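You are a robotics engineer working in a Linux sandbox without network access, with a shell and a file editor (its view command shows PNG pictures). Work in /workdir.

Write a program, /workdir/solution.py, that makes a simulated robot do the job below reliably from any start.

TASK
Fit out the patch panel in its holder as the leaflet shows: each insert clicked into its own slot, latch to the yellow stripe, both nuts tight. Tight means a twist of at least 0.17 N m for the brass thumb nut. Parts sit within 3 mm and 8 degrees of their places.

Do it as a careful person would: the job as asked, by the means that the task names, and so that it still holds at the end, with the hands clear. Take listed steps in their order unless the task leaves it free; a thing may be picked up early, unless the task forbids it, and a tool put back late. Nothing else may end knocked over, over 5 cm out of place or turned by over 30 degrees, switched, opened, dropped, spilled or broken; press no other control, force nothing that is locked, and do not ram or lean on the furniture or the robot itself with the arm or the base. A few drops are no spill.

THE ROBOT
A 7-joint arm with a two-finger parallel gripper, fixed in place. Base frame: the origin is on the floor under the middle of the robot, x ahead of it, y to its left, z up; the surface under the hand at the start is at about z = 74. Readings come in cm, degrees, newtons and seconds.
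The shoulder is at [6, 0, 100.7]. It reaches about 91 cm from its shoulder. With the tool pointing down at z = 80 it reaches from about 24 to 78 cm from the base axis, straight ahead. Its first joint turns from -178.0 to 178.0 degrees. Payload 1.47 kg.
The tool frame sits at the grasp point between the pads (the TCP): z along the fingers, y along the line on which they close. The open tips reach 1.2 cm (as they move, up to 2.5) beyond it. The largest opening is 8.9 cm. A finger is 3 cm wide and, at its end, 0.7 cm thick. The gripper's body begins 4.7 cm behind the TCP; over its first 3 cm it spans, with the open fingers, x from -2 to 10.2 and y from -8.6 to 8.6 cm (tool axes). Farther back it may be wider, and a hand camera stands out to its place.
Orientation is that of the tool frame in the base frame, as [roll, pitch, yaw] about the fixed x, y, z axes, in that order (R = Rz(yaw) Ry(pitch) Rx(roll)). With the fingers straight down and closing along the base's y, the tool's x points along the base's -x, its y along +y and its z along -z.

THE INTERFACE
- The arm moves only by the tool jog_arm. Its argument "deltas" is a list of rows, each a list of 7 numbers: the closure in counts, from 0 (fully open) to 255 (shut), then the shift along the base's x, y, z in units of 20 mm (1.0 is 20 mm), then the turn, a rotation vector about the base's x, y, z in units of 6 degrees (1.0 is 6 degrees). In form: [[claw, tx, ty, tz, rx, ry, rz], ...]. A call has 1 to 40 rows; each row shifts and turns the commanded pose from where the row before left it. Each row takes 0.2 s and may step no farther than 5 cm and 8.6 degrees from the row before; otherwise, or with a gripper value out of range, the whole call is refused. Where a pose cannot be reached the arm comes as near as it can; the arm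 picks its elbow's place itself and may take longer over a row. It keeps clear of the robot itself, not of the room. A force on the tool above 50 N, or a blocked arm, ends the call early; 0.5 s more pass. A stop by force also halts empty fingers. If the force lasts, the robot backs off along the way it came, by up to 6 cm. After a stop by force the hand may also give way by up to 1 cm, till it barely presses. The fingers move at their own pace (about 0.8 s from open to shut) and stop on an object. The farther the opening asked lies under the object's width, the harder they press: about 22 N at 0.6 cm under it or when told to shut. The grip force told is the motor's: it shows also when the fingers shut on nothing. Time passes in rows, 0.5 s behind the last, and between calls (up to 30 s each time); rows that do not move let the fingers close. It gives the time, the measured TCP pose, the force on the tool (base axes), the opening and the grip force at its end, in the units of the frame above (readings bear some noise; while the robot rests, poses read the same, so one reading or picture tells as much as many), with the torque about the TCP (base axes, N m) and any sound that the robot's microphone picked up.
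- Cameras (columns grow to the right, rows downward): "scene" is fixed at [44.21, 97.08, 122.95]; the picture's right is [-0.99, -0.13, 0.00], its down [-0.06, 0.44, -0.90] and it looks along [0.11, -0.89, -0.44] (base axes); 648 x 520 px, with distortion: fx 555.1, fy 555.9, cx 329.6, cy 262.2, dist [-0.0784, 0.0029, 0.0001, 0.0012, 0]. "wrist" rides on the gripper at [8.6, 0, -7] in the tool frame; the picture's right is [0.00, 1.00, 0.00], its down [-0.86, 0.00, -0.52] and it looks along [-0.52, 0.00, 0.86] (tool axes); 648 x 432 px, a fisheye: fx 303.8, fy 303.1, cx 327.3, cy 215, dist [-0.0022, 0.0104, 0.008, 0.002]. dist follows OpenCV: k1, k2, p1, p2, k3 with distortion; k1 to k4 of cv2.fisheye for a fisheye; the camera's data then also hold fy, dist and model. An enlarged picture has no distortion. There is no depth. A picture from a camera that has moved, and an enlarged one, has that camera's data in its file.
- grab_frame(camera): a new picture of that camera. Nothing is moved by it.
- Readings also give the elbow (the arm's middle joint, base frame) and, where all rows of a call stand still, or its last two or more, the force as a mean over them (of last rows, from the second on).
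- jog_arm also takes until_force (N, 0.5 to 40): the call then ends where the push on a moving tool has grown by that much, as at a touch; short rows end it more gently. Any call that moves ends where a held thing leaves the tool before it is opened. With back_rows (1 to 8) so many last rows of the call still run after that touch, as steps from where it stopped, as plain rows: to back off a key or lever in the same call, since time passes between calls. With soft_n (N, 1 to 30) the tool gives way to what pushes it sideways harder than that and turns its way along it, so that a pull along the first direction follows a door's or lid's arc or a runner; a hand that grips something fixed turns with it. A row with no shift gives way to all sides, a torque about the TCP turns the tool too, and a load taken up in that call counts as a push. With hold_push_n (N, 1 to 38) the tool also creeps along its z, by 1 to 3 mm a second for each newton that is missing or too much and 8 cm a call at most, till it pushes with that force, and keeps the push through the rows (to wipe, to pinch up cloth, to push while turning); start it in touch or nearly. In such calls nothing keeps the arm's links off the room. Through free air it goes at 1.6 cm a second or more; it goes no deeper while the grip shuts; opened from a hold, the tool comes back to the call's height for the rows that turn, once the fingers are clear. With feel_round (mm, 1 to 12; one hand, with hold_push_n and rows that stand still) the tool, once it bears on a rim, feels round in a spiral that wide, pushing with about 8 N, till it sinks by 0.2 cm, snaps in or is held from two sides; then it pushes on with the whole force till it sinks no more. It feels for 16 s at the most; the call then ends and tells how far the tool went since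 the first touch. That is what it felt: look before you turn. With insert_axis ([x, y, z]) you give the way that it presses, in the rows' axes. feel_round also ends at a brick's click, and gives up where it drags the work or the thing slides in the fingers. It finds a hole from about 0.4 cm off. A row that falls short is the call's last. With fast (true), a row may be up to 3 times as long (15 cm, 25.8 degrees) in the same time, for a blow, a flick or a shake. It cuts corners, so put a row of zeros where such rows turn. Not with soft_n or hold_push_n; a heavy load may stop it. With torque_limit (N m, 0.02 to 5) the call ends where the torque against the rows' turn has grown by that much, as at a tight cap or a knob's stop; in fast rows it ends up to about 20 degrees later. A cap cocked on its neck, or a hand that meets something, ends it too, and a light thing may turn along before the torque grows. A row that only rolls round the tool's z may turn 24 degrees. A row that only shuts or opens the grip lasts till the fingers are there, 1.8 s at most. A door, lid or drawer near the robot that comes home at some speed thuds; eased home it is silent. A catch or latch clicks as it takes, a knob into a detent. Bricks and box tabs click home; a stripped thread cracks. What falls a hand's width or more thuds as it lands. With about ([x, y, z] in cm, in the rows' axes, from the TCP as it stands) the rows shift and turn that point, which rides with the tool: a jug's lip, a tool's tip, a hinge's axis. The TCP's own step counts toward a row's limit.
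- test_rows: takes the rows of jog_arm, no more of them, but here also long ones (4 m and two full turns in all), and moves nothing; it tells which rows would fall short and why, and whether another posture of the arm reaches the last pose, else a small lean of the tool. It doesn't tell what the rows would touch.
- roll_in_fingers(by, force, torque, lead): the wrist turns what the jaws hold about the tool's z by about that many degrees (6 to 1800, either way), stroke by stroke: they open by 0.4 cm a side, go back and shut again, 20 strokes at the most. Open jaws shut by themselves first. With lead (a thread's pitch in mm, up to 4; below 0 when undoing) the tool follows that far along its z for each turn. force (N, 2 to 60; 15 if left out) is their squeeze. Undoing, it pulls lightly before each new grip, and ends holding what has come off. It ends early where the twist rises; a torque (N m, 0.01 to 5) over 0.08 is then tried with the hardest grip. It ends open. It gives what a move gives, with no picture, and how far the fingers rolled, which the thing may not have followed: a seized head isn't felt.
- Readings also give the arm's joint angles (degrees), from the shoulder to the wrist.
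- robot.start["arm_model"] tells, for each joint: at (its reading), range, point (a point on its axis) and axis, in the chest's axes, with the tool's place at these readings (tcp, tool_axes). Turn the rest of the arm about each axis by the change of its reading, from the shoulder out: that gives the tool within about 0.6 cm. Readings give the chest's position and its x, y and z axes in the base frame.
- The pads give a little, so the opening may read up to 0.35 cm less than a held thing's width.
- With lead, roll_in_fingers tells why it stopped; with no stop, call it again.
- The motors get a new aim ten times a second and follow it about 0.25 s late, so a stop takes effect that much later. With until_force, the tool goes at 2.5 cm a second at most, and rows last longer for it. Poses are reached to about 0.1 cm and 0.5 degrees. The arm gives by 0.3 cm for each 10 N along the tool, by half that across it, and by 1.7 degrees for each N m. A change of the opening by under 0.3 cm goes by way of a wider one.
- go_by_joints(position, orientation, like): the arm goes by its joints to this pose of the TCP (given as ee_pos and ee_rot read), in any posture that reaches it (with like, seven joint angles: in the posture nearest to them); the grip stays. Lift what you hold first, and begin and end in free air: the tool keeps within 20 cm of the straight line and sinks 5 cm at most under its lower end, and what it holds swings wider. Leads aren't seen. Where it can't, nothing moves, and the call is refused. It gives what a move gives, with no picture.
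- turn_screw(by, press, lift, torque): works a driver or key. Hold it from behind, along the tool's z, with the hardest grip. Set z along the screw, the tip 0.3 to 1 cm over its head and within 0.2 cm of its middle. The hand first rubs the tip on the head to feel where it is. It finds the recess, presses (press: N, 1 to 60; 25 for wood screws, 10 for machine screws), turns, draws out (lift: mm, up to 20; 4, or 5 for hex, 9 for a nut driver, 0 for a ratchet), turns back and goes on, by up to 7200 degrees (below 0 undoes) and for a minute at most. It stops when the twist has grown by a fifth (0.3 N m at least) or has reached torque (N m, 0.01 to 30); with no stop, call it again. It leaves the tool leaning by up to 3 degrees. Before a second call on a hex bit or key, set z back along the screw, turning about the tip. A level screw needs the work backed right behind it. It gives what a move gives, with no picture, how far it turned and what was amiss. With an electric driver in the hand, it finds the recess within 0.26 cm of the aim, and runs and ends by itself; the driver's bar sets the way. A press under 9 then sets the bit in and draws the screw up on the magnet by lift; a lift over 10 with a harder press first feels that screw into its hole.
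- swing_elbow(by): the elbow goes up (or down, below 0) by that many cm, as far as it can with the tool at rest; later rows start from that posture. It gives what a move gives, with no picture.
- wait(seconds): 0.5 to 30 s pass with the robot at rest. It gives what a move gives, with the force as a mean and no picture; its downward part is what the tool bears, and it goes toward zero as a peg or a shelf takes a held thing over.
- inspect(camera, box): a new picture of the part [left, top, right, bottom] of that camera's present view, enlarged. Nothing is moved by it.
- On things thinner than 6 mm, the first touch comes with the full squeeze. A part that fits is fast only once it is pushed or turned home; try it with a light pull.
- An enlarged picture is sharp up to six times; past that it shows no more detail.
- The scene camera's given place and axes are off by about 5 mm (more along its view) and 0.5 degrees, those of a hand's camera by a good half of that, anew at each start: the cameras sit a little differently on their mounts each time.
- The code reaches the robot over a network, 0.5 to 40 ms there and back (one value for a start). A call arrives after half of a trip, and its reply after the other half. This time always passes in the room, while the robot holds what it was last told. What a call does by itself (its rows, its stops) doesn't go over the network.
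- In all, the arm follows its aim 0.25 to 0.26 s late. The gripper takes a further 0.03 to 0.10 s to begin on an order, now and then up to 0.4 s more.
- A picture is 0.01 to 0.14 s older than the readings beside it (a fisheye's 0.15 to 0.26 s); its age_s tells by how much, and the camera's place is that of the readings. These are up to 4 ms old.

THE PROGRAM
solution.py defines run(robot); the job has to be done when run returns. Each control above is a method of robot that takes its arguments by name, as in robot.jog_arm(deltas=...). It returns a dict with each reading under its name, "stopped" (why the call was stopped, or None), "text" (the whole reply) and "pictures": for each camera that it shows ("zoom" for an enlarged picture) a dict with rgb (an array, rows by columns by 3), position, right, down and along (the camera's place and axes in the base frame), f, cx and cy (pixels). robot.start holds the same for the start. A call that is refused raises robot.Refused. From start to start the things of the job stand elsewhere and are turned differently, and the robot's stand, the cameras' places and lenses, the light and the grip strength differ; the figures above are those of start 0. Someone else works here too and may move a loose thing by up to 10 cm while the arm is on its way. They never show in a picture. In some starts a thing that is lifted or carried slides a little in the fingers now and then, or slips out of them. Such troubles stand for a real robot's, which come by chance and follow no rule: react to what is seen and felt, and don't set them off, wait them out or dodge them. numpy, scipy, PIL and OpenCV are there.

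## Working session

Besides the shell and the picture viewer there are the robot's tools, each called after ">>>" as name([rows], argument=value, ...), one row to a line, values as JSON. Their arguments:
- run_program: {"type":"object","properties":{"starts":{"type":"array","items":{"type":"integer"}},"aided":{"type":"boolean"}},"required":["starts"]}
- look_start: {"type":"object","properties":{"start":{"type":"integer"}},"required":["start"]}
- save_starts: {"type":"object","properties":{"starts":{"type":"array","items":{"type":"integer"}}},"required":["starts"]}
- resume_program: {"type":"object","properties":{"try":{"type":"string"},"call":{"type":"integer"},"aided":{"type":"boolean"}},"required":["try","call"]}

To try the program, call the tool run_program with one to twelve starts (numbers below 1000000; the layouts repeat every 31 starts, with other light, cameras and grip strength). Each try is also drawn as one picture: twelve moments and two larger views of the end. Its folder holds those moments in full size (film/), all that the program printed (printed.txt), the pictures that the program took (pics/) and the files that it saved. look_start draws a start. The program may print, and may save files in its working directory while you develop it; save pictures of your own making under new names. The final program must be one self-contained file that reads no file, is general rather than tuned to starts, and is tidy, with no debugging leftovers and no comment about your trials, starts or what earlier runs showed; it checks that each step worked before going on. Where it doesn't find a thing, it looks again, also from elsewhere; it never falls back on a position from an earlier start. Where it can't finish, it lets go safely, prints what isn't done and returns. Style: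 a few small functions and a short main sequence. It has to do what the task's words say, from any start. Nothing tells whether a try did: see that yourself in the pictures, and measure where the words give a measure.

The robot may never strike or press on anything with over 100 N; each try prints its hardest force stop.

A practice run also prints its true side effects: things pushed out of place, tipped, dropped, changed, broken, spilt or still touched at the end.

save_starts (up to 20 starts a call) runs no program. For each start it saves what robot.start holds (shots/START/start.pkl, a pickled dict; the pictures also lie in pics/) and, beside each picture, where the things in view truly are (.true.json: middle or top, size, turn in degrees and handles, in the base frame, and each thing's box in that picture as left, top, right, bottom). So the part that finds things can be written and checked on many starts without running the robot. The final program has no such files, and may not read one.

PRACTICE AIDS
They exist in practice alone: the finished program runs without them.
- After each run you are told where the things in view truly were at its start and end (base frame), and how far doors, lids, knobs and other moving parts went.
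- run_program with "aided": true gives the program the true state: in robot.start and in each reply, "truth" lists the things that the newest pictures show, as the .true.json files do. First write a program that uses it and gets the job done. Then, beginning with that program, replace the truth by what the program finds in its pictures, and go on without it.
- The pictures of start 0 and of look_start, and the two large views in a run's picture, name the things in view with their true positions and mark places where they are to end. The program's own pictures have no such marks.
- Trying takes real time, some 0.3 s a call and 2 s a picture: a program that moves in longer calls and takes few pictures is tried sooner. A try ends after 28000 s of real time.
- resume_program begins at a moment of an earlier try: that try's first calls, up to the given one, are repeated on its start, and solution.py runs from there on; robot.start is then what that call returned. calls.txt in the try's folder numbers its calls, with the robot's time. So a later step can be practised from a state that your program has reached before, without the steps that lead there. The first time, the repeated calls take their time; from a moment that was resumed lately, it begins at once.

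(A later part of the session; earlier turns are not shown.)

```bash
cd /workdir && ls && wc -l src/*.py && cat build.sh && cat tmp/x_drop.py
```

```text
build.sh
data
dev.py
lib0.py
pics
runs
sheet.py
shots
solution.py
src
start0
tmp
  103 src/a_geom.py
   53 src/b_view.py
  358 src/c_parts.py
  114 src/d_panel.py
  154 src/e_arm.py
  173 src/f_cell.py
  179 src/g_pick.py
  143 src/h_fit.py
   33 src/x_data.py
   63 src/y_debug.py
   35 src/z_main.py
 1408 total
#!/bin/bash
# usage: build.sh [final | extra files...]   (default: the program with the debug wrapper)
cd /workdir
if [ "$1" = final ]; then cat src/[a-w]_*.py src/z_*.py > solution.py
else cat src/[a-w]_*.py src/z_*.py src/y_debug.py "$@" > solution.py; fi
python -c "import ast,sys;ast.parse(open('solution.py').read())" && wc -l solution.py
python -m pyflakes solution.py 2>/dev/null | head

# ---- experiment: release parts in mid-carry and photograph them
_rng=np.random.default_rng()
_follow=Arm.follow
def _dropping(self,path,rest=0,**o):
    c=_G.get('cell'); path=list(path)
    if c and c.held and _G.get('drop') and not o and len(path)>3:
        _G['drop']=False
        full=path+[path[-1]]*rest
        k=int(_rng.integers(2,len(full))) if _rng.random()<.6 else int(_rng.integers(max(len(path)-6,2),len(full)))
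        k=min(k,36); full=(full+[full[-1]]*3)[:k+3]; rows=[]
        for i,T in enumerate(full):
            rows.append([claw_for(self.width+1.6) if i>=k-1 else self.claw,*(T[:3,3]-self.aim[:3,3])/2,*turn_of(T@inverse(self.aim))/6]); self.aim=T
        self.read(self.robot.jog_arm(deltas=np.array(rows).tolist()))
        if self.reply['stopped']: self.aim=self.tool
        _note('DROPPED',c.held.name,'row',k,'of',len(path))
        raise _Dropped()
    return _follow(self,path,rest,**o)
class _Dropped(Exception): pass
Arm.follow=_dropping
def _run(robot):
    arm=Arm(robot); cell=locate_panel(arm); cell.survey()
    late=_rng.random()<.5
    for step in STEPS:
        kind=step[0].split()[-1]
        _G['drop']=_rng.random()<{'jack':.4,'blank':.85,'spacer':0 if late else .9,'bar':0 if late else 1,'nut':1}[kind]
        try: fit_part(cell,*step)
        except _Dropped:
            held=cell.held; where=held.moved(arm.tool); cell.held=None; arm.follow([],rest=8)
            arm.move(within_reach(raised(arm.tool,4))); arm.grip(0)
            ts=[t for t in _G['truth'] if 'centre' in t and held.kind in t['name'] and (held.kind!='jack' or held.colour in t['name'])]
            known=[p for p in cell.loose+cell.fitted if p.kind==held.kind]
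            if not ts: _note('NO TRUTH'); continue
            t=max(ts,key=lambda t:min([np.linalg.norm(p.middle-t['centre']) for p in known]+[30]))
            at=np.array(t['centre']); _note('LANDED',t,place(inverse(cell.panel),at),'from',at-where.middle)
            if at[2]<73: continue
            if kind=='bar': at=at+place(pose(yaw=t['yaw']),(11,0,0))
            try:
                for k,ref in sorted(enumerate(cell.first_views),key=lambda r:np.linalg.norm(r[1].subject[0]-at))[:1]:
                    cell.travel(ref.tool); _keep('again',cell,arm.zoom(*ref.subject),ref=k,name=held.name,t=t,where=where.middle)
                aim=np.r_[at[:2]+_rng.normal(0,.3,2),cell.table+2]
                for turn in (30,110,180,-100):
                    _keep('near',cell,cell.picture(aim,13,22,turn=turn,slant=35),name=held.name,t=t,aim=aim)
            except Trouble as e: _note('TROUBLE',e)
            p=Part(held.kind,pose(yaw=t['yaw'],pitch=90*round(t['tilt']/90)*(kind!='bar')),held.colour); p=p.moved(pose(np.array(t['centre'])-p.middle)); cell.fitted.append(p)
        except Trouble as e:
            _note('TROUBLE',e); _G['drop']=False
            try: recover(cell)
            except Trouble: pass
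            if cell.held: return
```

```bash
cd /workdir && cat src/a_geom.py src/b_view.py
```

```text
"""Fits out the keystone patch panel as its leaflet shows.

The hand camera finds the panel and is calibrated on the panel's print. Parts are found by
fitting edge models to enlarged pictures. Each part is looked at again before it is gripped
and once more in the fingers, right over its place. Lengths are in cm, angles in degrees.
"""
from contextlib import suppress
from dataclasses import dataclass, replace
from functools import lru_cache
from itertools import combinations, product

import cv2
import numpy as np
from scipy import ndimage
from scipy.optimize import least_squares
from scipy.spatial.transform import Rotation

# The panel's frame lies in the middle of its top: x from slot 1 to slot 8, y to the stripe.
SLOT_X = 2.5 * np.arange(8) - 8.75
STUD_X = (-11.3, 11.3)
STUD_HEIGHT = 5.8
PANEL_HEIGHT = 2.2
STRIPE_END, STRIPE_NEAR, STRIPE_FAR = 10.0, 1.5, 1.9
# Each printed digit: its centroid from its slot's middle, and its area.
DIGITS = np.array([[0.034, -1.664, 0.19], [0.006, -1.676, 0.28], [0.006, -1.679, 0.26],
                   [0.021, -1.671, 0.27], [-0.002, -1.668, 0.29], [-0.008, -1.672, 0.32],
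                   [-0.013, -1.607, 0.21], [-0.008, -1.661, 0.32]])
TABLE_ABOUT = 74.0

# The leaflet: each part in its turn, and where it sits on the panel (x, z).
INSERTS = (("red jack", 4), ("yellow jack", 2), ("blue jack", 1), ("orange jack", 8),
           ("white jack", 6), ("green jack", 5), ("blank", 3), ("blank", 7))
STEPS = ([(name, SLOT_X[slot - 1], -0.9) for name, slot in INSERTS]
         + [("spacer", x, 0.0) for x in STUD_X] + [("bar", STUD_X[0], 3.6)]
         + [("nut", x, 4.6) for x in STUD_X])

# The robot.
SHOULDER = np.array([6.0, 0.0, 100.7])
ARM_LENGTH, WRIST_OFFSET, TOOL_LENGTH = 63.9, 7.6, 24.7
CAMERA = np.array([8.6, 0, -7.0])
TIP = 2.53


class Trouble(Exception):
    """A step did not work."""


# ---------------------------------------------------------------- poses

def pose(at=(0, 0, 0), yaw=0.0, pitch=0.0, roll=0.0):
    T = np.eye(4)
    T[:3, :3] = Rotation.from_euler("xyz", [roll, pitch, yaw], degrees=True).as_matrix()
    T[:3, 3] = at
    return T


def nudge(values):
    """The pose of a shift and a rotation vector."""
    T = pose(values[:3])
    T[:3, :3] = Rotation.from_rotvec(values[3:6], degrees=True).as_matrix()
    return T


def inverse(T):
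    return np.linalg.inv(T)


def place(T, points):
    return np.asarray(points, float) @ T[:3, :3].T + T[:3, 3]


def raised(T, by):
    return pose((0, 0, by)) @ T


def turn_of(T):
    return Rotation.from_matrix(T[:3, :3]).as_rotvec(degrees=True)


def heading(vector):
    return np.degrees(np.arctan2(vector[1], vector[0]))


def wrapped(angle):
    return (angle + 180) % 360 - 180


def unit(vectors):
    return vectors / (np.linalg.norm(vectors, axis=-1, keepdims=True) + 1e-9)


def apart(A, B):
    """How far two poses lie from each other, seen from above."""
    return np.linalg.norm(A[:2, 3] - B[:2, 3])


def sample(image, pixels):
    """The image's values at these pixels, interpolated."""
    grid = np.float32(pixels).reshape(-1, pixels.shape[-2], 2)
    values = cv2.remap(image, grid, None, cv2.INTER_LINEAR, borderMode=cv2.BORDER_REPLICATE)
    return values.reshape(pixels.shape[:-1] + image.shape[2:])


# ---------------------------------------------------------------- pictures

class View:
    """A picture with its camera; `mount` corrects the camera's stated place."""

    def __init__(self, picture, mount=np.eye(4)):
        self.data = picture
        self.rgb = np.float32(picture["rgb"])
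        self.stated = pose(picture["position"])
        axes = np.transpose([picture["right"], picture["down"], picture["along"]])
        self.stated[:3, :3] = Rotation.from_matrix(axes).as_matrix()
        self.camera = self.stated @ mount

    @property
    def eye(self):
        return self.camera[:3, 3]

    def project(self, points, camera=None):
        data = self.data
        local = place(inverse(self.camera if camera is None else camera), points)
        flat = local[..., :2] / np.maximum(local[..., 2:], 1e-3)
        if data.get("model") == "fisheye":
            radius = np.linalg.norm(flat, axis=-1, keepdims=True) + 1e-9
            angle = np.arctan(radius)
            flat *= angle * np.polyval([*data["dist"][::-1], 1], angle ** 2) / radius
        return flat * [data["f"], data.get("fy", data["f"])] + [data["cx"], data["cy"]]

    def ground(self, pixels, z):
        """Where the rays through these pixels of an enlarged picture meet the height z."""
        flat = (np.asarray(pixels, float) - [self.data["cx"], self.data["cy"]]) / self.data["f"]
        rays = np.insert(flat, 2, 1, axis=-1) @ self.camera[:3, :3].T
        return self.eye + rays * (z - self.eye[2]) / np.minimum(rays[..., 2:], -1e-3)

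    def shows(self, pixels, margin=3):
        size = np.array(self.rgb.shape[1::-1])
        return np.all((pixels >= margin) & (pixels < size - margin), axis=-1)

    def scale(self, point):
        """Pixels to the cm at that point."""
        return self.data["f"] / place(inverse(self.camera), point)[2]

    def flatten(self, frame, xs, ys):
        """The picture as it lies on a grid in that frame's plane, and where it is shown."""
        points = np.stack([*np.meshgrid(xs, ys), np.zeros((len(ys), len(xs)))], axis=-1)
        pixels = self.project(place(frame, points))
        return sample(self.rgb, pixels), self.shows(pixels)


def yellowness(rgb):
    return (np.minimum(rgb[..., 0], 1.3 * rgb[..., 1]) - rgb[..., 2]
            - 2 * np.maximum(rgb[..., 0] - 1.45 * rgb[..., 1], 0))
```

```bash
cd /workdir && cat src/c_parts.py
```

```text
# ---------------------------------------------------------------- the parts' shapes

SPACING = 0.12


def segment(a, b):
    """Points along an edge, each with the edge's direction; short edges get fewer."""
    a, b = np.array(a, float), np.array(b, float)
    length = np.linalg.norm(b - a)
    count = max(round(length * min(length, 1.1) / SPACING), 1)
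    steps = (np.arange(count)[:, None] + 0.5) / count
    return np.stack([a + steps * (b - a), np.tile(unit(b - a), (count, 1))], axis=1)


def circle(radius, z, x=0.0):
    angles = np.arange(0, 2 * np.pi, SPACING / radius)
    cos, sin = np.cos(angles), np.sin(angles)
    return np.stack([np.c_[x + radius * cos, radius * sin, z + 0 * cos],
                     np.c_[-sin, cos, 0 * cos]], axis=1)


def box(x, y, z):
    """A box's two corners; a single number is a half width."""
    return np.transpose([(-span, span) if np.isscalar(span) else span for span in (x, y, z)])


def corners(box):
    return np.array(list(product(*box.T)))


class Blocks:
    """A shape made of boxes."""

    def __init__(self, boxes, rings=()):
        self.boxes = np.array(boxes)
        self.hull = np.concatenate([corners(b) for b in boxes])
        edges = [segment(a, b) for block in boxes for a, b in combinations(corners(block), 2)
                 if np.sum(a != b) == 1]
        self.edges = np.concatenate(edges + list(rings))
        self.dots = self.edges[::4, 0]

    def outline(self, eye, every):
        """The edges that are seen from that point."""
        points = self.edges[::every, :1]
        rays = eye - points + 1e-9
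        near = (self.boxes[:, 0] + 0.01 - points) / rays
        far = (self.boxes[:, 1] - 0.01 - points) / rays
        enter, leave = np.minimum(near, far).max(axis=-1), np.maximum(near, far).min(axis=-1)
        return self.edges[::every][~np.any((enter < leave) & (leave > 0), axis=1)]


class Tube:
    """A round shape with a hole along its z."""

    def __init__(self, radius, hole, height):
        self.radius, self.height = radius, height
        self.ends = [(circle(radius, z), circle(hole, z)) for z in (0, height)]
        self.hull = np.concatenate([rim[:, 0] for rim, _ in self.ends])
        self.boxes = np.array([box(radius, radius, (0, height))])
        self.dots = np.concatenate([circle(radius, z)[::4, 0] for z in np.linspace(0, height, 5)])

    def outline(self, eye, every):
        edges = []
        for (rim, hole), facing in zip(self.ends, (eye[2] < 0, eye[2] > self.height)):
            edges += [rim, hole] if facing else [rim[rim[:, 0, :2] @ eye[:2] > self.radius ** 2]]
        spread = np.arccos(min(self.radius / np.hypot(*eye[:2]), 1))
        for angle in np.arctan2(eye[1], eye[0]) + (np.array([-spread, spread]) if spread else []):
            x, y = self.radius * np.cos(angle), self.radius * np.sin(angle)
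            edges.append(segment((x, y, 0), (x, y, self.height)))
        return np.concatenate(edges)[::every]


# Each part stands on its origin; an insert's latch is at +y; the bar's origin is one hole.
NOSE = box(0.735, 0.815, (0, 0.9))
TEETH = [box(x, (y - 0.165, y + 0.165), (2.6, 3.3))
         for x in ((-0.83, -0.35), (0.35, 0.83)) for y in 0.41 * np.arange(-2, 3)]
SHAPES = {
    "jack": Blocks([NOSE, box(0.85, 1.05, (0.9, 2.6)), box(0.4, (1.05, 1.22), (0.9, 2.1)), *TEETH]),
    "blank": Blocks([NOSE, box(0.85, 1.05, (0.9, 1.2)), box(0.4, (1.05, 1.22), (0.9, 1.2)),
                     box(0.7, 0.6, (1.2, 2.5))]),
    "spacer": Tube(0.7, 0.37, 3.6),
    "nut": Tube(1.2, 0.33, 1.4),
    "bar": Blocks([box((-1, 23.6), 0.7, (0, 1))], [circle(0.35, 1, x) for x in (0, 22.6)]),
}
INSERT, ROUND = ("jack", "blank"), ("spacer", "nut")
PANEL = Blocks([box(14.55, 3.45, (-PANEL_HEIGHT, -1.25)), box(13.35, 2.85, (-1.25, -0.55)),
                box(12.7, 2.2, (-0.55, 0)),
                *(box((x - 0.3, x + 0.3), 0.3, (0, STUD_HEIGHT)) for x in STUD_X)])


@lru_cache
def hand_shape(opening):
    """The hand in the tool's frame: its body, its camera, a box, and then the fingers."""
    tip = np.interp(opening, (2.3, 3.7, 5.4, 8.9), (TIP, 2.46, 2.23, 1.24))
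    boxes = [box(2.6, 5.2, (-15, -4.2)), box((2.6, 10.8), 1.5, (-10.5, -6.2)),
             box((-5.7, -2.6), 2.5, (-12, -8))]
    for x, thick, low, high in ((1.5, 0.7, 0, 4.2), (0.85, 1.45, 0.95, 4.2),
                                (1.5, 3, 4.2, 6.5), (1.5, 5, 5.8, 9)):
        y = np.array([0, thick]) + opening / 2
        boxes += [box(x, side, (tip - high, tip - low)) for side in (y, -y[::-1])]
    return Blocks(boxes)


def gap(shape, T, points):
    """The least distance from a shape at that pose to any of the points."""
    local = place(inverse(T), points)[:, None]
    outside = np.maximum(shape.boxes[:, 0] - local, local - shape.boxes[:, 1]).clip(0)
    return np.sqrt(np.sum(outside ** 2, axis=-1).min(initial=99))


@dataclass(eq=False)
class Part:
    kind: str
    pose: np.ndarray
    colour: str = ""
    match: float = 0.0
    weight: float = 0.0
    sure: bool = False

    @property
    def name(self):
        return f"{self.colour} jack" if self.kind == "jack" else self.kind

    @property
    def shape(self):
        return SHAPES[self.kind]

    @property
    def hull(self):
        return place(self.pose, self.shape.hull)

    @property
    def middle(self):
        return (self.hull.min(axis=0) + self.hull.max(axis=0)) / 2

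    def moved(self, T):
        return replace(self, pose=T @ self.pose)


# ---------------------------------------------------------------- finding the parts

def drawn(view, kind, T, every=1):
    """A part's visible edges in the picture: their points, pixels and normals."""
    edges = SHAPES[kind].outline(place(inverse(T), view.eye), every)
    pixels = view.project(place(T, edges[:, 0]))
    along = view.project(place(T, edges[:, 0] + 0.01 * edges[:, 1])) - pixels
    keep = np.linalg.norm(along, axis=-1) > 0.003 * view.scale(T[:3, 3])
    return edges[keep, 0], pixels[keep], unit(along[keep, ::-1] * (-1, 1))


class Edges:
    """The sharp edges of a picture; soft shadows are left out."""

    def __init__(self, view, blur):
        self.view = view
        image = np.log(view.rgb + 12)
        image = cv2.GaussianBlur(image, (0, 0), blur) - cv2.GaussianBlur(image, (0, 0), 3 * blur)
        x, y = (cv2.Sobel(image, -1, *order) * blur / 2 for order in ((1, 0), (0, 1)))
        self.tensor = np.stack([x * x, x * y, y * y], axis=-1).mean(axis=2)

    @staticmethod
    def across(tensor, normals):
        x, y = normals[..., 0], normals[..., 1]
        return tensor[..., 0] * x * x + 2 * tensor[..., 1] * x * y + tensor[..., 2] * y * y

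    def strength(self, tensor, normals):
        """From 0 to 1: how clearly an edge with that normal runs here."""
        across, whole = self.across(tensor, normals), tensor[..., 0] + tensor[..., 2]
        return (across / (whole + 1e-9)) ** 4 * across / (across + 0.05 ** 2)

    def rate(self, kind, T):
        """How much of a part's edges shows, and their share in the direction that shows worst."""
        _, pixels, normals = drawn(self.view, kind, T)
        shown = self.view.shows(pixels)
        if shown.sum() < 30:
            return 0.0, 0.0
        pixels, normals = pixels[shown], normals[shown]
        rates = self.strength(sample(self.tensor, pixels), normals)
        shares = np.linalg.solve(normals.T @ normals + np.eye(2), normals.T * rates @ normals)
        return np.sum(rates - 0.3), np.linalg.eigvals(shares).real.min()

    def refine(self, kind, T, moved, count, reaches):
        """Pulls a part's edges onto the picture's; moved(T, x) makes `count` changes to T."""
        scale = self.view.scale(T[:3, 3])
        for reach in reaches:
            points, pixels, normals = drawn(self.view, kind, T)
            steps = np.linspace(-reach, reach, 21) * scale
            line = sample(self.tensor, pixels[:, None] + steps[:, None] * normals[:, None])
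            clear = self.strength(line, normals[:, None]) * self.view.shows(pixels)[:, None]
            peaks = clear * self.across(line, normals[:, None]) ** 0.25
            best = (peaks * np.exp(-0.5 * (steps / steps[-1]) ** 2)).argmax(axis=1)
            weights = clear[np.arange(len(best)), best] * (best % 20 > 0) / (0.3 * steps[-1])
            shifts = [self.view.project(place(moved(T, 0.01 * x), points)) - pixels
                      for x in np.eye(count)]
            slopes = 100 * np.sum(np.multiply(shifts, normals), axis=-1) * weights
            misses, x = steps[best] * weights, np.zeros(count)
            for _ in range(6):
                trusted = slopes / (1 + (x @ slopes - misses) ** 2)
                x = np.linalg.solve(trusted @ slopes.T + 0.1 * np.eye(count), trusted @ misses)
            T = moved(T, x)
        return T


def on_table(T, x):
    """T shifted on the table and turned about its origin (x[2] in tens of degrees)."""
    return pose(T[:3, 3] + (x[0], x[1], 0), 10 * x[2]) @ pose(-T[:3, 3]) @ T


def silhouette(view, points, margin=0):
    """The pixels that a convex thing with these corners covers."""
    mask = np.zeros(view.rgb.shape[:2], np.uint8)
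    pixels = np.int32(np.clip(view.project(points), -1e4, 1e4))
    cv2.fillConvexPoly(mask, cv2.convexHull(pixels), 1)
    return cv2.dilate(mask, np.ones((2 * int(margin) + 1,) * 2)) > 0


def tint(rgb):
    """Colour without brightness."""
    values = np.log(rgb + 12)
    return values - values.mean(axis=-1, keepdims=True)


def colour_name(tints):
    """The colour of the more colourful half of these tints, taken against the table's."""
    strengths = np.linalg.norm(tints, axis=-1)
    red, green, blue = np.median(tints[strengths >= np.median(strengths)], axis=0)
    hue, strength = heading((2 * red - green - blue, 3 ** 0.5 * (green - blue))), np.median(strengths)
    if np.linalg.norm((red, green, blue)) < 0.17:
        return "white" if strength > 0.04 else "grey"
    return min(HUES, key=lambda name: abs(wrapped(HUES[name] - hue)))


class Finder(Edges):
    """Finds the parts that are on the table in an enlarged picture."""

    def __init__(self, view, table, table_tint):
        self.table = table
        self.scale = view.scale(view.ground(np.divide(view.rgb.shape[1::-1], 2), table))
        super().__init__(view, max(self.scale / 24, 0.9))
        self.tints = tint(cv2.GaussianBlur(view.rgb, (0, 0), 2)) - table_tint
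        self.bare = np.linalg.norm(self.tints, axis=-1) < 0.04
        odd = cv2.morphologyEx(np.uint8(~self.bare), cv2.MORPH_CLOSE, np.ones((5, 5)))
        core = cv2.distanceTransform(odd, cv2.DIST_L2, 5) > 2.5 * self.scale
        near = cv2.distanceTransform(np.uint8(~core), cv2.DIST_L2, 5) < 3.4 * self.scale
        self.clutter = cv2.dilate(odd * near, np.ones((9, 9))) > 0
        angles = np.arange(12) * np.pi / 12
        slack = np.ones((2 * round(0.05 * self.scale) + 1,) * 2)
        self.maps = np.stack([
            cv2.blur(cv2.dilate(self.strength(self.tensor, normal), slack), (3, 3)) - 0.4
            for normal in np.float32(np.c_[np.cos(angles), np.sin(angles)])])

    def search(self, kind, pixel, stance, yaws):
        """For each yaw, the place around the pixel where that kind of part fits best."""
        view, found = self.view, []
        shifts = np.round(np.arange(-12, 13) * 0.1 * self.scale).astype(int)
        height = 0.6 * Part(kind, stance).hull[:, 2].max()
        origin = view.ground(pixel, self.table + height) - (0, 0, height)
        for yaw in yaws:
            points, pixels, normals = drawn(view, kind, pose(origin, yaw) @ stance, 2)
            pixels, normals = pixels[points[:, 0] < 3.5], normals[points[:, 0] < 3.5]
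            bins = np.round(np.arctan2(*normals.T[::-1]) * 12 / np.pi).astype(int) % 12
            columns, rows = np.round(pixels.T).astype(int)[..., None] + shifts
            rows, columns = rows.clip(0, len(view.rgb) - 1), columns.clip(0, len(view.rgb[0]) - 1)
            total = self.maps[bins[:, None, None], rows[:, :, None], columns[:, None]].sum(axis=0)
            row, column = np.unravel_index(total.argmax(), total.shape)
            at = view.ground(view.project(origin) + shifts[[column, row]], self.table)
            found.append((total.max(), pose(at, yaw) @ stance))
        return sorted(found, key=lambda fit: -fit[0])

    def fit(self, kind, T):
        """The part of that kind that fits best near T."""
        if kind == "bar":
            T = max((T @ pose(yaw=turn) for turn in np.arange(-8, 8, 0.4)),
                    key=lambda T: self.rate(kind, T))
        part = Part(kind, self.refine(kind, T, on_table, 3, (0.25, 0.15, 0.1, 0.07)))
        part.weight, part.match = self.rate(kind, part.pose)
        part.colour = colour_name(self.tints[silhouette(self.view, part.hull)])
        return part

    def plausible(self, part):
        view = self.view
        if part.kind == "bar":
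            pixels = view.project(place(part.pose, [(0, 0, 1), (0.75, 0, 1), (-0.7, 0, 1)]))
            hole, *rim = sample(view.rgb, pixels).sum(axis=-1)
            whole = view.shows(pixels).all() and hole < 0.75 * min(rim)
        else:
            whole = view.shows(view.project(part.hull), 0).all()
        return whole and part.colour in COLOURS[part.kind] and part.match > LEAST_MATCH[part.kind]

    def explain(self, pixel):
        """The part that explains the edges around the pixel best, if any does."""
        fits = []
        for kind in SHAPES:
            found = self.search(kind, pixel, np.eye(4), SEARCH_YAWS[kind])
            for total, T in found[:{"jack": 6, "blank": 3}.get(kind, 1)]:
                if total > 8 and self.view.shows(self.view.project(T[:3, 3])):
                    fits.append(self.fit(kind, T))
        best = max(filter(self.plausible, fits), key=lambda part: part.weight, default=None)
        return self.latch_side(best) if best and best.kind in INSERT else best

    def latch_side(self, part):
        """The insert, turned so that its latch lies where a view from the side shows its ends."""
        def ends(T):
            points, pixels, normals = drawn(self.view, part.kind, T)
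            short = abs(points[:, 1] - 1.15) < 0.05
            pixels, normals = pixels[short, None], normals[short, None]
            steps = np.linspace(-0.06, 0.06, 9)[:, None] * self.scale
            across = self.across(sample(self.tensor, pixels + steps * normals), normals)
            return np.sqrt(abs(across)).max(axis=1).mean() + 0.005

        if abs(unit(place(inverse(part.pose), self.view.eye))[1]) > 0.08:
            return part
        turned = part.pose @ pose(yaw=180)
        lead = ends(part.pose) / ends(turned)
        return replace(part, pose=part.pose if lead > 1 else turned, sure=max(lead, 1 / lead) > 2)

    def could_see(self, part, hidden):
        """Whether a part, or the bar's end, would lie in plain view."""
        dots = part.shape.dots
        pixels = self.view.project(place(part.pose, dots[dots[:, 0] < 2]))
        return self.view.shows(pixels).all() and sample(np.float32(hidden), pixels).mean() < 0.3

    def clearest_spot(self, hidden, tried):
        """The small spot that has most edges all round, if there is one."""
        whole = self.tensor[..., :1] + self.tensor[..., 2:]
        edges = self.tensor / (whole + 0.06 ** 2) * (whole > 0.03 ** 2) * ~hidden[..., None]
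        small = cv2.resize(edges, None, fx=0.25, fy=0.25, interpolation=cv2.INTER_AREA)
        xx, xy, yy = cv2.split(cv2.GaussianBlur(small, (0, 0), 0.17 * self.scale))
        spots = ((xx + yy) / 2 - np.hypot((xx - yy) / 2, xy)) * (tried[::4, ::4] == 0)
        row, column = np.unravel_index(spots.argmax(), spots.shape)
        return 4 * np.array([column, row]) + 2 if spots.max() > 0.05 else None

    def parts(self, hidden, expected):
        """Tries the places where parts are expected, then each spot that stands out."""
        hints = [self.view.project(part.pose[:3, 3] + (0, 0, 0.6) if part.kind == "bar" else part.middle)
                 for part in expected]
        hidden, found = hidden | self.clutter, []
        tried = np.zeros(hidden.shape, np.uint8)
        for _ in range(25):
            pixel = hints.pop() if hints else self.clearest_spot(hidden, tried)
            if pixel is None:
                break
            part = self.explain(pixel)
            cv2.circle(tried, np.int32(pixel).tolist(), int(self.scale), 1, -1)
            if part and all(np.linalg.norm(part.middle - p.middle) > 1.3 for p in found):
                hidden |= silhouette(self.view, part.hull, 0.2 * self.scale)
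                found.append(part)
        return found


SEARCH_YAWS = {"jack": range(0, 180, 6), "blank": range(0, 180, 6), "spacer": [0], "nut": [0],
               "bar": range(0, 360, 6)}
LEAST_MATCH = {"jack": 0.33, "blank": 0.41, "spacer": 0.4, "nut": 0.5, "bar": 0.4}
HUES = {"red": 3, "orange": 32, "yellow": 50, "green": 110, "blue": 220}
COLOURS = {"jack": ["white", *HUES], "blank": ["grey", "white"], "spacer": ["white"],
           "nut": ["yellow", "orange"], "bar": ["grey", "white"]}
```

```bash
cd /workdir && cat src/d_panel.py src/e_arm.py src/f_cell.py
```

```text
# ---------------------------------------------------------------- the panel

def spot_panel(view, around, radius):
    """The pose that best fits a dark plate with a yellow stripe, and how well it fits."""
    step = 0.25
    grid = np.arange(-radius, radius, step)
    flat, shown = view.flatten(pose(around), grid, grid)
    flat = flat / np.median(flat[shown], axis=0) * shown[..., None] + ~shown[..., None]
    yellow = np.float32(np.clip(yellowness(flat), 0, 0.4))
    images = [cv2.morphologyEx(yellow, cv2.MORPH_TOPHAT, np.ones((7, 7))),
              np.float32(np.clip(flat[..., 2], 0.3, 1.0))]
    x, y = np.meshgrid(*[np.arange(-60, 61) * step] * 2)
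    best = (-1.0, None)
    for yaw in np.arange(-180, 180, 3.0):
        u, v, _ = np.moveaxis(place(pose(yaw=-yaw), np.stack([x, y, 0 * x], axis=-1)), -1, 0)
        near = (abs(u) < 14) & (abs(v) < 4.5)
        stripe = (abs(u) < STRIPE_END) & (abs(v - 1.7) < 0.3)
        plate = (abs(u) < 12.7) & (abs(v) < 2.2)
        score = 1.0
        for image, mark in zip(images, (stripe, ~plate)):
            mark = np.float32((mark - mark[near].mean()) * near)
            score = score * np.maximum(cv2.filter2D(image, -1, mark / mark[mark > 0].sum()), 0)
        row, column = np.unravel_index(score.argmax(), score.shape)
        if score.max() > best[0]:
            best = (score.max(), pose(np.add(around, (grid[column], grid[row], 0)), yaw))
    return best[1], best[0]


def blob_middle(values, xs, ys):
    """Centroid and area of the bright blob nearest to a patch's middle, if it stands free."""
    low, high = np.percentile(values, 25), np.percentile(values, 99.5)
    labels, count = ndimage.label(values > (low + high) / 2)
    if high < 1.5 * low + 10 or not count:
        return None
    x, y = np.meshgrid(xs, ys)
    distance = np.hypot(x - xs.mean(), y - ys.mean())
    blob = labels == labels.flat[np.where(labels, distance, 99).argmin()]
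    if blob[[0, -1]].any() or blob[:, [0, -1]].any():
        return None
    return x[blob].mean(), y[blob].mean(), blob.sum() * (xs[1] - xs[0]) * (ys[1] - ys[0])


def digit_marks(view, panel, reach):
    marks = []
    offsets = np.arange(-0.5 - reach, 0.5 + reach, 0.015)
    for slot, (dx, y, area) in zip(SLOT_X, DIGITS):
        flat, shown = view.flatten(panel, slot + dx + offsets, y + offsets)
        found = blob_middle(flat.min(axis=-1) * shown, slot + dx + offsets, y + offsets)
        if found and shown.mean() > 0.95 and 0.7 < found[2] / area < 1.5:
            marks += [((slot + dx, y), found[:2], axis) for axis in (0, 1)]
    return marks


def stripe_marks(view, panel, reach):
    marks = []
    middle, width = (STRIPE_NEAR + STRIPE_FAR) / 2, STRIPE_FAR - STRIPE_NEAR
    ys = middle + np.arange(-0.35 - reach, 0.35 + reach, 0.01)
    for x in np.arange(-9.0, 9.1, 1.5):
        flat, shown = view.flatten(panel, x + np.linspace(-0.3, 0.3, 9), ys)
        profile = yellowness(flat).mean(axis=1)
        yellow = ys[profile > (profile.min() + profile.max()) / 2]
        if shown.all() and np.ptp(profile) > 20 and abs(np.ptp(yellow) - width) < 0.07:
            marks.append(((x, middle), (x, yellow.mean()), 1))
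    return marks


def panel_marks(view, panel, reach):
    """The print as seen: (point on the panel, pixel, the panel's axis that it tells)."""
    marks = digit_marks(view, panel, reach) + stripe_marks(view, panel, reach)
    return [((*point, 0), view.project(place(panel, (*seen, 0))), axis)
            for point, seen, axis in marks]


def mark_errors(view, panel, marks):
    if not marks:
        return np.zeros(0)
    points, pixels, axes = map(np.array, zip(*marks))
    errors = place(inverse(panel), view.ground(pixels, panel[2, 3])) - points
    return errors[np.arange(len(axes)), axes]


def calibrate(views, panel):
    """The camera's mount error and the panel's pose that make all views agree."""
    def apply(x):
        for view in views:
            view.camera = view.stated @ nudge(x)
        return panel @ pose(x[6:9], x[9])

    def errors(x):
        moved = apply(x)
        found = [mark_errors(view, moved, m) / 0.015 for view, m in zip(views, marks)]
        return np.concatenate(found + [x[:6] / 0.5, x[8:9] / 0.5])

    x = np.zeros(10)
    for reach in (0.7, 0.3, 0.1):
        moved = apply(x)
        marks = [panel_marks(view, moved, reach) for view in views]
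        x = least_squares(errors, x, loss="soft_l1").x
    good = sum(len(m) >= 12 for m in marks)
    if good < 4 or np.median(abs(errors(x))) > 1.5:
        raise Trouble("the views of the panel do not agree")
    return nudge(x), apply(x)


def follow_panel(view, panel):
    """The panel's pose in this view; it has a little play in its holder."""
    def errors(x):
        return np.r_[mark_errors(view, panel @ pose((*x[:2], 0), x[2]), marks) / 0.015, x / 0.1]

    marks = panel_marks(view, panel, 0.15)
    x = least_squares(errors, np.zeros(3), loss="soft_l1").x
    return panel @ pose((*x[:2], 0), x[2])


# ---------------------------------------------------------------- the arm

def hand_down(at, yaw):
    return pose(at, yaw, roll=180)


def lean_and_yaw(T):
    """Splits the tool's orientation into a lean (rotation vector) and a yaw."""
    axis = np.cross([0, 0, -1], T[:3, 2])
    lean = unit(axis) * np.degrees(np.arctan2(np.linalg.norm(axis), -T[2, 2]))
    return lean, heading((nudge([0, 0, 0, *-lean]) @ T)[:3, 0])


def wrist_of(T):
    """For this tool pose: the arm's stretch, and about where the last joint stands."""
    wrist = place(T, (0, 0, -TOOL_LENGTH))
    inward = place(inverse(T), SHOULDER) * (1, 1, 0)
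    stretch = np.linalg.norm(wrist + T[:3, :3] @ unit(inward) * WRIST_OFFSET - SHOULDER)
    return stretch, wrapped(180 - heading(inward))


def in_reach(T):
    stretch, twist = wrist_of(T)
    return 22 < stretch < ARM_LENGTH and abs(twist) < 160


def leaning(towards, lean):
    """The turn that leans a downward tool's tip towards that heading."""
    return pose(yaw=towards) @ pose(pitch=-lean) @ pose(yaw=-towards)


def within_reach(T, pivot=(0, 0, TIP)):
    """T, leant outward about a point of the tool by as little as the arm's length needs."""
    point = place(T, pivot)
    for lean in np.arange(0, 30, 0.25):
        leant = pose(point) @ leaning(heading(point - SHOULDER), lean) @ pose(-point) @ T
        if wrist_of(leant)[0] < ARM_LENGTH + 0.3:
            break
    return leant


def claw_for(opening):
    return float(np.clip(np.interp(opening, (0, 0.75, 5.4, 8.85), (255, 230, 100, 0)), 0, 255))


class Arm:
    """Moves the tool to absolute poses and keeps the latest readings."""

    def __init__(self, robot):
        self.robot = robot
        self.claw = 0
        self.heard = ""
        self.mount = np.eye(4)
        self.read(robot.start)
        self.aim = self.tool
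        self.lens = View(robot.start["pictures"]["wrist"])
        self.to_camera = inverse(self.tool) @ self.lens.stated

    def read(self, reply):
        self.reply = reply
        roll, pitch, yaw = reply["ee_rot"]
        self.tool = pose(reply["ee_pos"], yaw, pitch, roll)
        self.width = reply["width"]
        self.force = np.array(reply.get("mean force", reply["ft_force"]))
        self.twist = reply["joint angles"][6]
        self.heard += str(reply.get("heard", ""))

    def follow(self, path, rest=0, **options):
        """Sends the tool through these poses; tells why it stopped short, if it did."""
        rows = []
        for T in list(path) + [path[-1] if len(path) else self.aim] * rest:
            turn = turn_of(T @ inverse(self.aim))
            rows.append([self.claw, *(T[:3, 3] - self.aim[:3, 3]) / 2, *turn / 6])
            self.aim = T
        for first in range(0, len(rows), 40):
            self.read(self.robot.jog_arm(deltas=np.array(rows[first:first + 40]).tolist(),
                                         **options))
            if self.reply["stopped"]:
                self.aim = self.tool
                return self.reply["stopped"]
        return None

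    def line(self, start, goal, twist, step):
        """Poses along a straight line that turn the last joint within its range."""
        (lean0, yaw0), (lean1, yaw1) = lean_and_yaw(start), lean_and_yaw(goal)
        swing = wrapped(heading(goal[:3, 3] - SHOULDER) - heading(start[:3, 3] - SHOULDER))
        about = twist - wrist_of(goal)[1] + swing
        turn = about + wrapped(yaw1 - yaw0 - about)
        shift = goal[:3, 3] - start[:3, 3]
        angle = np.linalg.norm(lean1 - lean0) + abs(turn)
        count = int(max(np.linalg.norm(shift) / step, angle / 8.3)) + 1
        return [pose(start[:3, 3] + s * shift) @ nudge([0, 0, 0, *(lean0 + s * (lean1 - lean0))])
                @ hand_down((0, 0, 0), yaw0 + s * turn) for s in np.arange(1, count + 1) / count]

    def path(self, goals, step=4.0):
        poses, start, twist = [], self.aim, self.twist
        for goal in goals:
            if not np.allclose(start, goal, atol=1e-4):
                poses += self.line(start, goal, twist, step)
                start, twist = goal, wrist_of(goal)[1]
        return poses

    def move(self, *goals, rest=0):
        """Goes through the goals in free air."""
        stopped = self.follow(self.path(goals), rest)
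        if stopped or np.linalg.norm(self.tool[:3, 3] - self.aim[:3, 3]) > 1.0:
            self.aim = self.tool
            raise Trouble(f"the arm did not arrive ({stopped or 'out of reach'})")

    def shift(self, goal, force, step=1.0):
        """Goes slowly to a pose nearby; tells whether a touch of that force stopped it."""
        return self.follow(self.line(self.aim, goal, self.twist, step), rest=1, until_force=force)

    def settle(self, goal, force=6):
        """Goes exactly to a pose nearby; tells whether it got there without a touch."""
        for _ in range(4):
            if self.shift(goal, force):
                return False
            miss = inverse(goal) @ self.tool
            off = place(miss, (0, 0, TIP + 1)) - (0, 0, TIP + 1)
            if np.hypot(*off[:2]) < 0.06 and abs(off[2]) < 0.1:
                break
            self.aim = goal @ nudge(0.7 * np.r_[miss[:3, 3], turn_of(miss)])
        return True

    def grip(self, opening):
        self.claw = claw_for(opening)
        self.follow([], rest=1)

    def raise_elbow(self, goal):
        """Goes to a pose in free air, ending with the elbow up."""
        like = [heading(goal[:3, 3] - SHOULDER), 0, 0, 105, 0, 75, wrist_of(goal)[1]]
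        angles = Rotation.from_matrix(goal[:3, :3]).as_euler("xyz", degrees=True)
        self.read(self.robot.go_by_joints(position=goal[:3, 3].tolist(),
                                          orientation=angles.tolist(), like=like))
        self.aim = goal

    def overview(self):
        return View(self.robot.grab_frame(camera="wrist")["pictures"]["wrist"], self.mount)

    def zoom(self, point, span):
        """An enlarged picture that spans so many cm around the point."""
        camera = self.tool @ self.to_camera @ self.mount
        half = self.lens.data["f"] * np.arctan(span / 2 / np.linalg.norm(point - camera[:3, 3]))
        size = np.array(self.lens.rgb.shape[1::-1])
        half = int(np.clip(half, 54, size.min() / 2))
        corner = np.clip(self.lens.project(point, camera) - half, 0, size - 2 * half).astype(int)
        reply = self.robot.inspect(camera="wrist", box=[*corner.tolist(),
                                                        *(corner + 2 * half).tolist()])
        view = View(reply["pictures"]["zoom"], self.mount)
        view.tool, view.opening, view.subject = self.tool, round(self.width, 1), (point, span)
        return view


# ---------------------------------------------------------------- what is on the table

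GRID = np.arange(-60, 60, 0.5)
NEAR_TILES = ((-21, 0), (-21, -20), (0, -20), (0, 0), (21, 0), (21, -20))
FAR_TILES = ((-27, 14), (27, 12), (40, -10), (20, -36), (-10, -36), (-36, -12))


class Cell:
    """The panel, the parts and the free room, as last seen."""

    def __init__(self, arm, panel):
        self.arm, self.panel = arm, panel
        self.loose, self.fitted = [], []
        self.held = None
        self.table_tint = None
        u, v = np.meshgrid(GRID, GRID)
        self.bare = np.zeros(u.shape, bool)
        self.in_front = (v < 7) | (v < 11.5) & (abs(u) < 28)
        self.map_room()

    @property
    def table(self):
        return self.panel[2, 3] - PANEL_HEIGHT

    def map_room(self):
        """For each place, how deep it lies in room that was not seen to be empty."""
        free = cv2.morphologyEx(np.uint8(self.bare | self.in_front), cv2.MORPH_CLOSE, np.ones((5, 5)))
        free = cv2.morphologyEx(free, cv2.MORPH_OPEN, np.ones((5, 5)))
        inside, outside = (cv2.distanceTransform(side, cv2.DIST_L2, 5) for side in (1 - free, free))
        self.depths = (inside - outside) / 2

    def crowding(self, T, opening):
        """How far the hand may reach into the leaflet, which leans back, or other things."""
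        u, v, z = place(inverse(self.panel) @ T, hand_shape(opening).dots[::3]).T
        height = z + PANEL_HEIGHT
        depths = sample(self.depths, (np.c_[u, v - 0.45 * height] - GRID[0]) * 2)
        return np.max(depths[height < 28] + 1.0, initial=0)

    def obstacles(self, but=None):
        parts = [part for part in self.loose + self.fitted if part is not but]
        return np.concatenate([place(self.panel, PANEL.dots)]
                              + [place(part.pose, part.shape.dots) for part in parts])

    def viewpoint(self, point, distance, turn=30.0, lean=0.0, slant=25.0):
        """The free tool pose nearest to the wished one from which the camera sees the point.

        turn is counted from the camera lying on the robot's side; slant from the tool's axis.
        """
        outward, opening = heading(point - SHOULDER), round(self.arm.width, 1)
        changes = product((0, 20, -20, 45, -45, 90, -90), (0, 5, 10, 20, 30, 40, -15, -30),
                          (0, 7, 14, -10, -20), (0, 3, 8))
        for change in sorted(changes, key=lambda change: np.abs(change) @ (0.3, 1, 0.7, 2)):
            yaw, tilt, angle, length = np.add((outward + 180 + turn, lean, slant, distance), change)
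            T = leaning(outward, tilt) @ hand_down((0, 0, 0), yaw)
            T[:3, 3] = point - place(T, CAMERA + place(pose(pitch=-min(angle, 38)), (0, 0, length)))
            lowest = place(T, hand_shape(opening).hull)[:, 2].min() - self.panel[2, 3]
            if in_reach(T) and lowest > STUD_HEIGHT + 1.2 and not self.crowding(T, opening):
                return T
        raise Trouble("no place to look from")

    def route(self, goal, height):
        """Waypoints up to that height over the table, across in front of the leaflet, and down."""
        hull = hand_shape(round(self.arm.width, 1)).hull
        hull = np.r_[hull, self.held.hull] if self.held else hull
        ends = []
        for T in (self.arm.aim, goal):
            T = raised(T, max(self.table + height - place(T, hull)[:, 2].min(), 0))
            behind = max(place(inverse(self.panel), T[:3, 3])[1] - 1, 0)
            ends.append([within_reach(T), within_reach(pose(-behind * self.panel[:3, 1]) @ T)])
        return ends[0] + ends[1][::-1] + [goal]

    def travel(self, goal):
        """Goes to a pose in free air, no higher than the things on the way need."""
        route = self.route(goal, 5.6)
        tall = self.obstacles()
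        tall = tall[tall[:, 2] > self.table + 4.7]
        hand, held = hand_shape(round(self.arm.width, 1)), self.held
        for T in self.arm.path(route[:-1], step=1.5):
            if gap(hand, T, tall) < 1.0 or held and gap(held.shape, T @ held.pose, tall) < 1.0:
                route = self.route(goal, PANEL_HEIGHT + STUD_HEIGHT + 1.6)
                break
        self.arm.move(*route, rest=4)

    def picture(self, point, span, distance=38, **wishes):
        self.travel(self.viewpoint(point, distance, **wishes))
        return self.arm.zoom(point, span)

    def hidden(self, view):
        """The pixels that the fingers, the panel and the parts on either cover."""
        things = [place(view.tool, corners(b)) for b in hand_shape(view.opening).boxes[3:]]
        things += [place(self.panel, corners(b)) for b in PANEL.boxes]
        things += [part.hull for part in self.fitted]
        things += [place(view.tool, self.held.hull)] if self.held else []
        return np.any([silhouette(view, points, 3) for points in things], axis=0)

    def update(self, view):
        """Takes over what a picture shows of the loose parts and the bare table."""
        finder, hidden = Finder(view, self.table, self.table_tint), self.hidden(view)
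        expected = [part for part in self.loose if finder.could_see(part, hidden)]
        found = finder.parts(hidden, expected)
        self.loose = found + [old for old in self.loose if old not in expected
                              and all(np.linalg.norm(old.middle - new.middle) > 1.3 for new in found)]
        bare = finder.bare & ~hidden
        for part in found:
            bare |= silhouette(view, part.hull, 0.2 * finder.scale)
        pixels = view.project(place(self.panel, np.stack(
            np.broadcast_arrays(*np.meshgrid(GRID, GRID), -PANEL_HEIGHT), axis=-1)))
        self.bare |= view.shows(pixels) & (sample(np.float32(bare), pixels) > 0.5)
        self.map_room()
        return found

    def tile(self, u, v, turn=-30):
        return self.picture(place(self.panel, (u, v, -PANEL_HEIGHT)), 33, turn=turn, slant=20)

    def survey(self):
        views = self.first_views = [self.tile(u, v) for u, v in NEAR_TILES]
        self.table_tint = np.median([tint(view.rgb[::8, ::8]) for view in views], axis=(0, 1, 2))
        for view in views:
            self.update(view)

    def find(self, name):
        """The loose parts of that name; if none is known, the table is searched again."""
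        here = place(inverse(self.panel), self.arm.tool[:3, 3])[:2]
        tiles = sorted(NEAR_TILES + FAR_TILES, key=lambda tile: np.linalg.norm(tile - here))
        looks = [(*here, -30), (*here, 90)] + [(*tile, turn) for turn in (30, -110) for tile in tiles]
        while not any(part.name == name for part in self.loose):
            if not looks:
                raise Trouble(f"no {name} is to be seen")
            with suppress(Trouble):
                self.update(self.tile(*looks.pop(0)))
        return [part for part in self.loose if part.name == name]


def spot_from_above(arm):
    """Looks round from high posts until the panel's digits are seen."""
    def face(bearing):
        at = SHOULDER + place(pose(yaw=bearing), (46, 0, 4))
        arm.raise_elbow(pose(at) @ leaning(bearing, 15) @ hand_down((0, 0, 0), bearing + 210))
        arm.follow([], rest=4)

    def spot(view):
        ahead = SHOULDER + 55 * unit((arm.tool[:3, 3] - SHOULDER) * (1, 1, 0))
        return spot_panel(view, (*ahead[:2], TABLE_ABOUT + PANEL_HEIGHT), 55)[0][:3, 3]

    start = heading(arm.tool[:3, 3] - SHOULDER)
    guess = spot(arm.lens)
    for turn in (0, 35, -35, 70, -70, 105, -105, None):
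        face(heading(guess - SHOULDER))
        for _ in range(2):
            view = arm.zoom(guess, 42)
            panel, _ = spot_panel(view, guess, 22)
            guess = panel[:3, 3]
            if len(digit_marks(view, panel, 0.7)) >= 10:
                return panel
        if turn is not None:
            face(start + turn)
            guess = spot(arm.overview())
    raise Trouble("the panel is not to be seen")


def locate_panel(arm):
    """Finds the panel and calibrates the hand camera on views of it from all sides."""
    cell, views = Cell(arm, spot_from_above(arm)), []
    for u, span, distance, turn, lean, slant in (
            (0, 30, 34, 30, 0, 25), (-5, 14, 19, 40, 0, 30), (-5, 14, 22, 100, 25, 25),
            (0, 24, 24, 180, 25, 30), (5, 14, 22, -100, 25, 25), (5, 14, 19, -80, 0, 30),
            (0, 24, 30, -30, 0, 20)):
        point = place(cell.panel, (u, 0, 0))
        views.append(cell.picture(point, span, distance, turn=turn, lean=lean, slant=slant))
    arm.mount, cell.panel = calibrate(views, cell.panel)
    return cell
```

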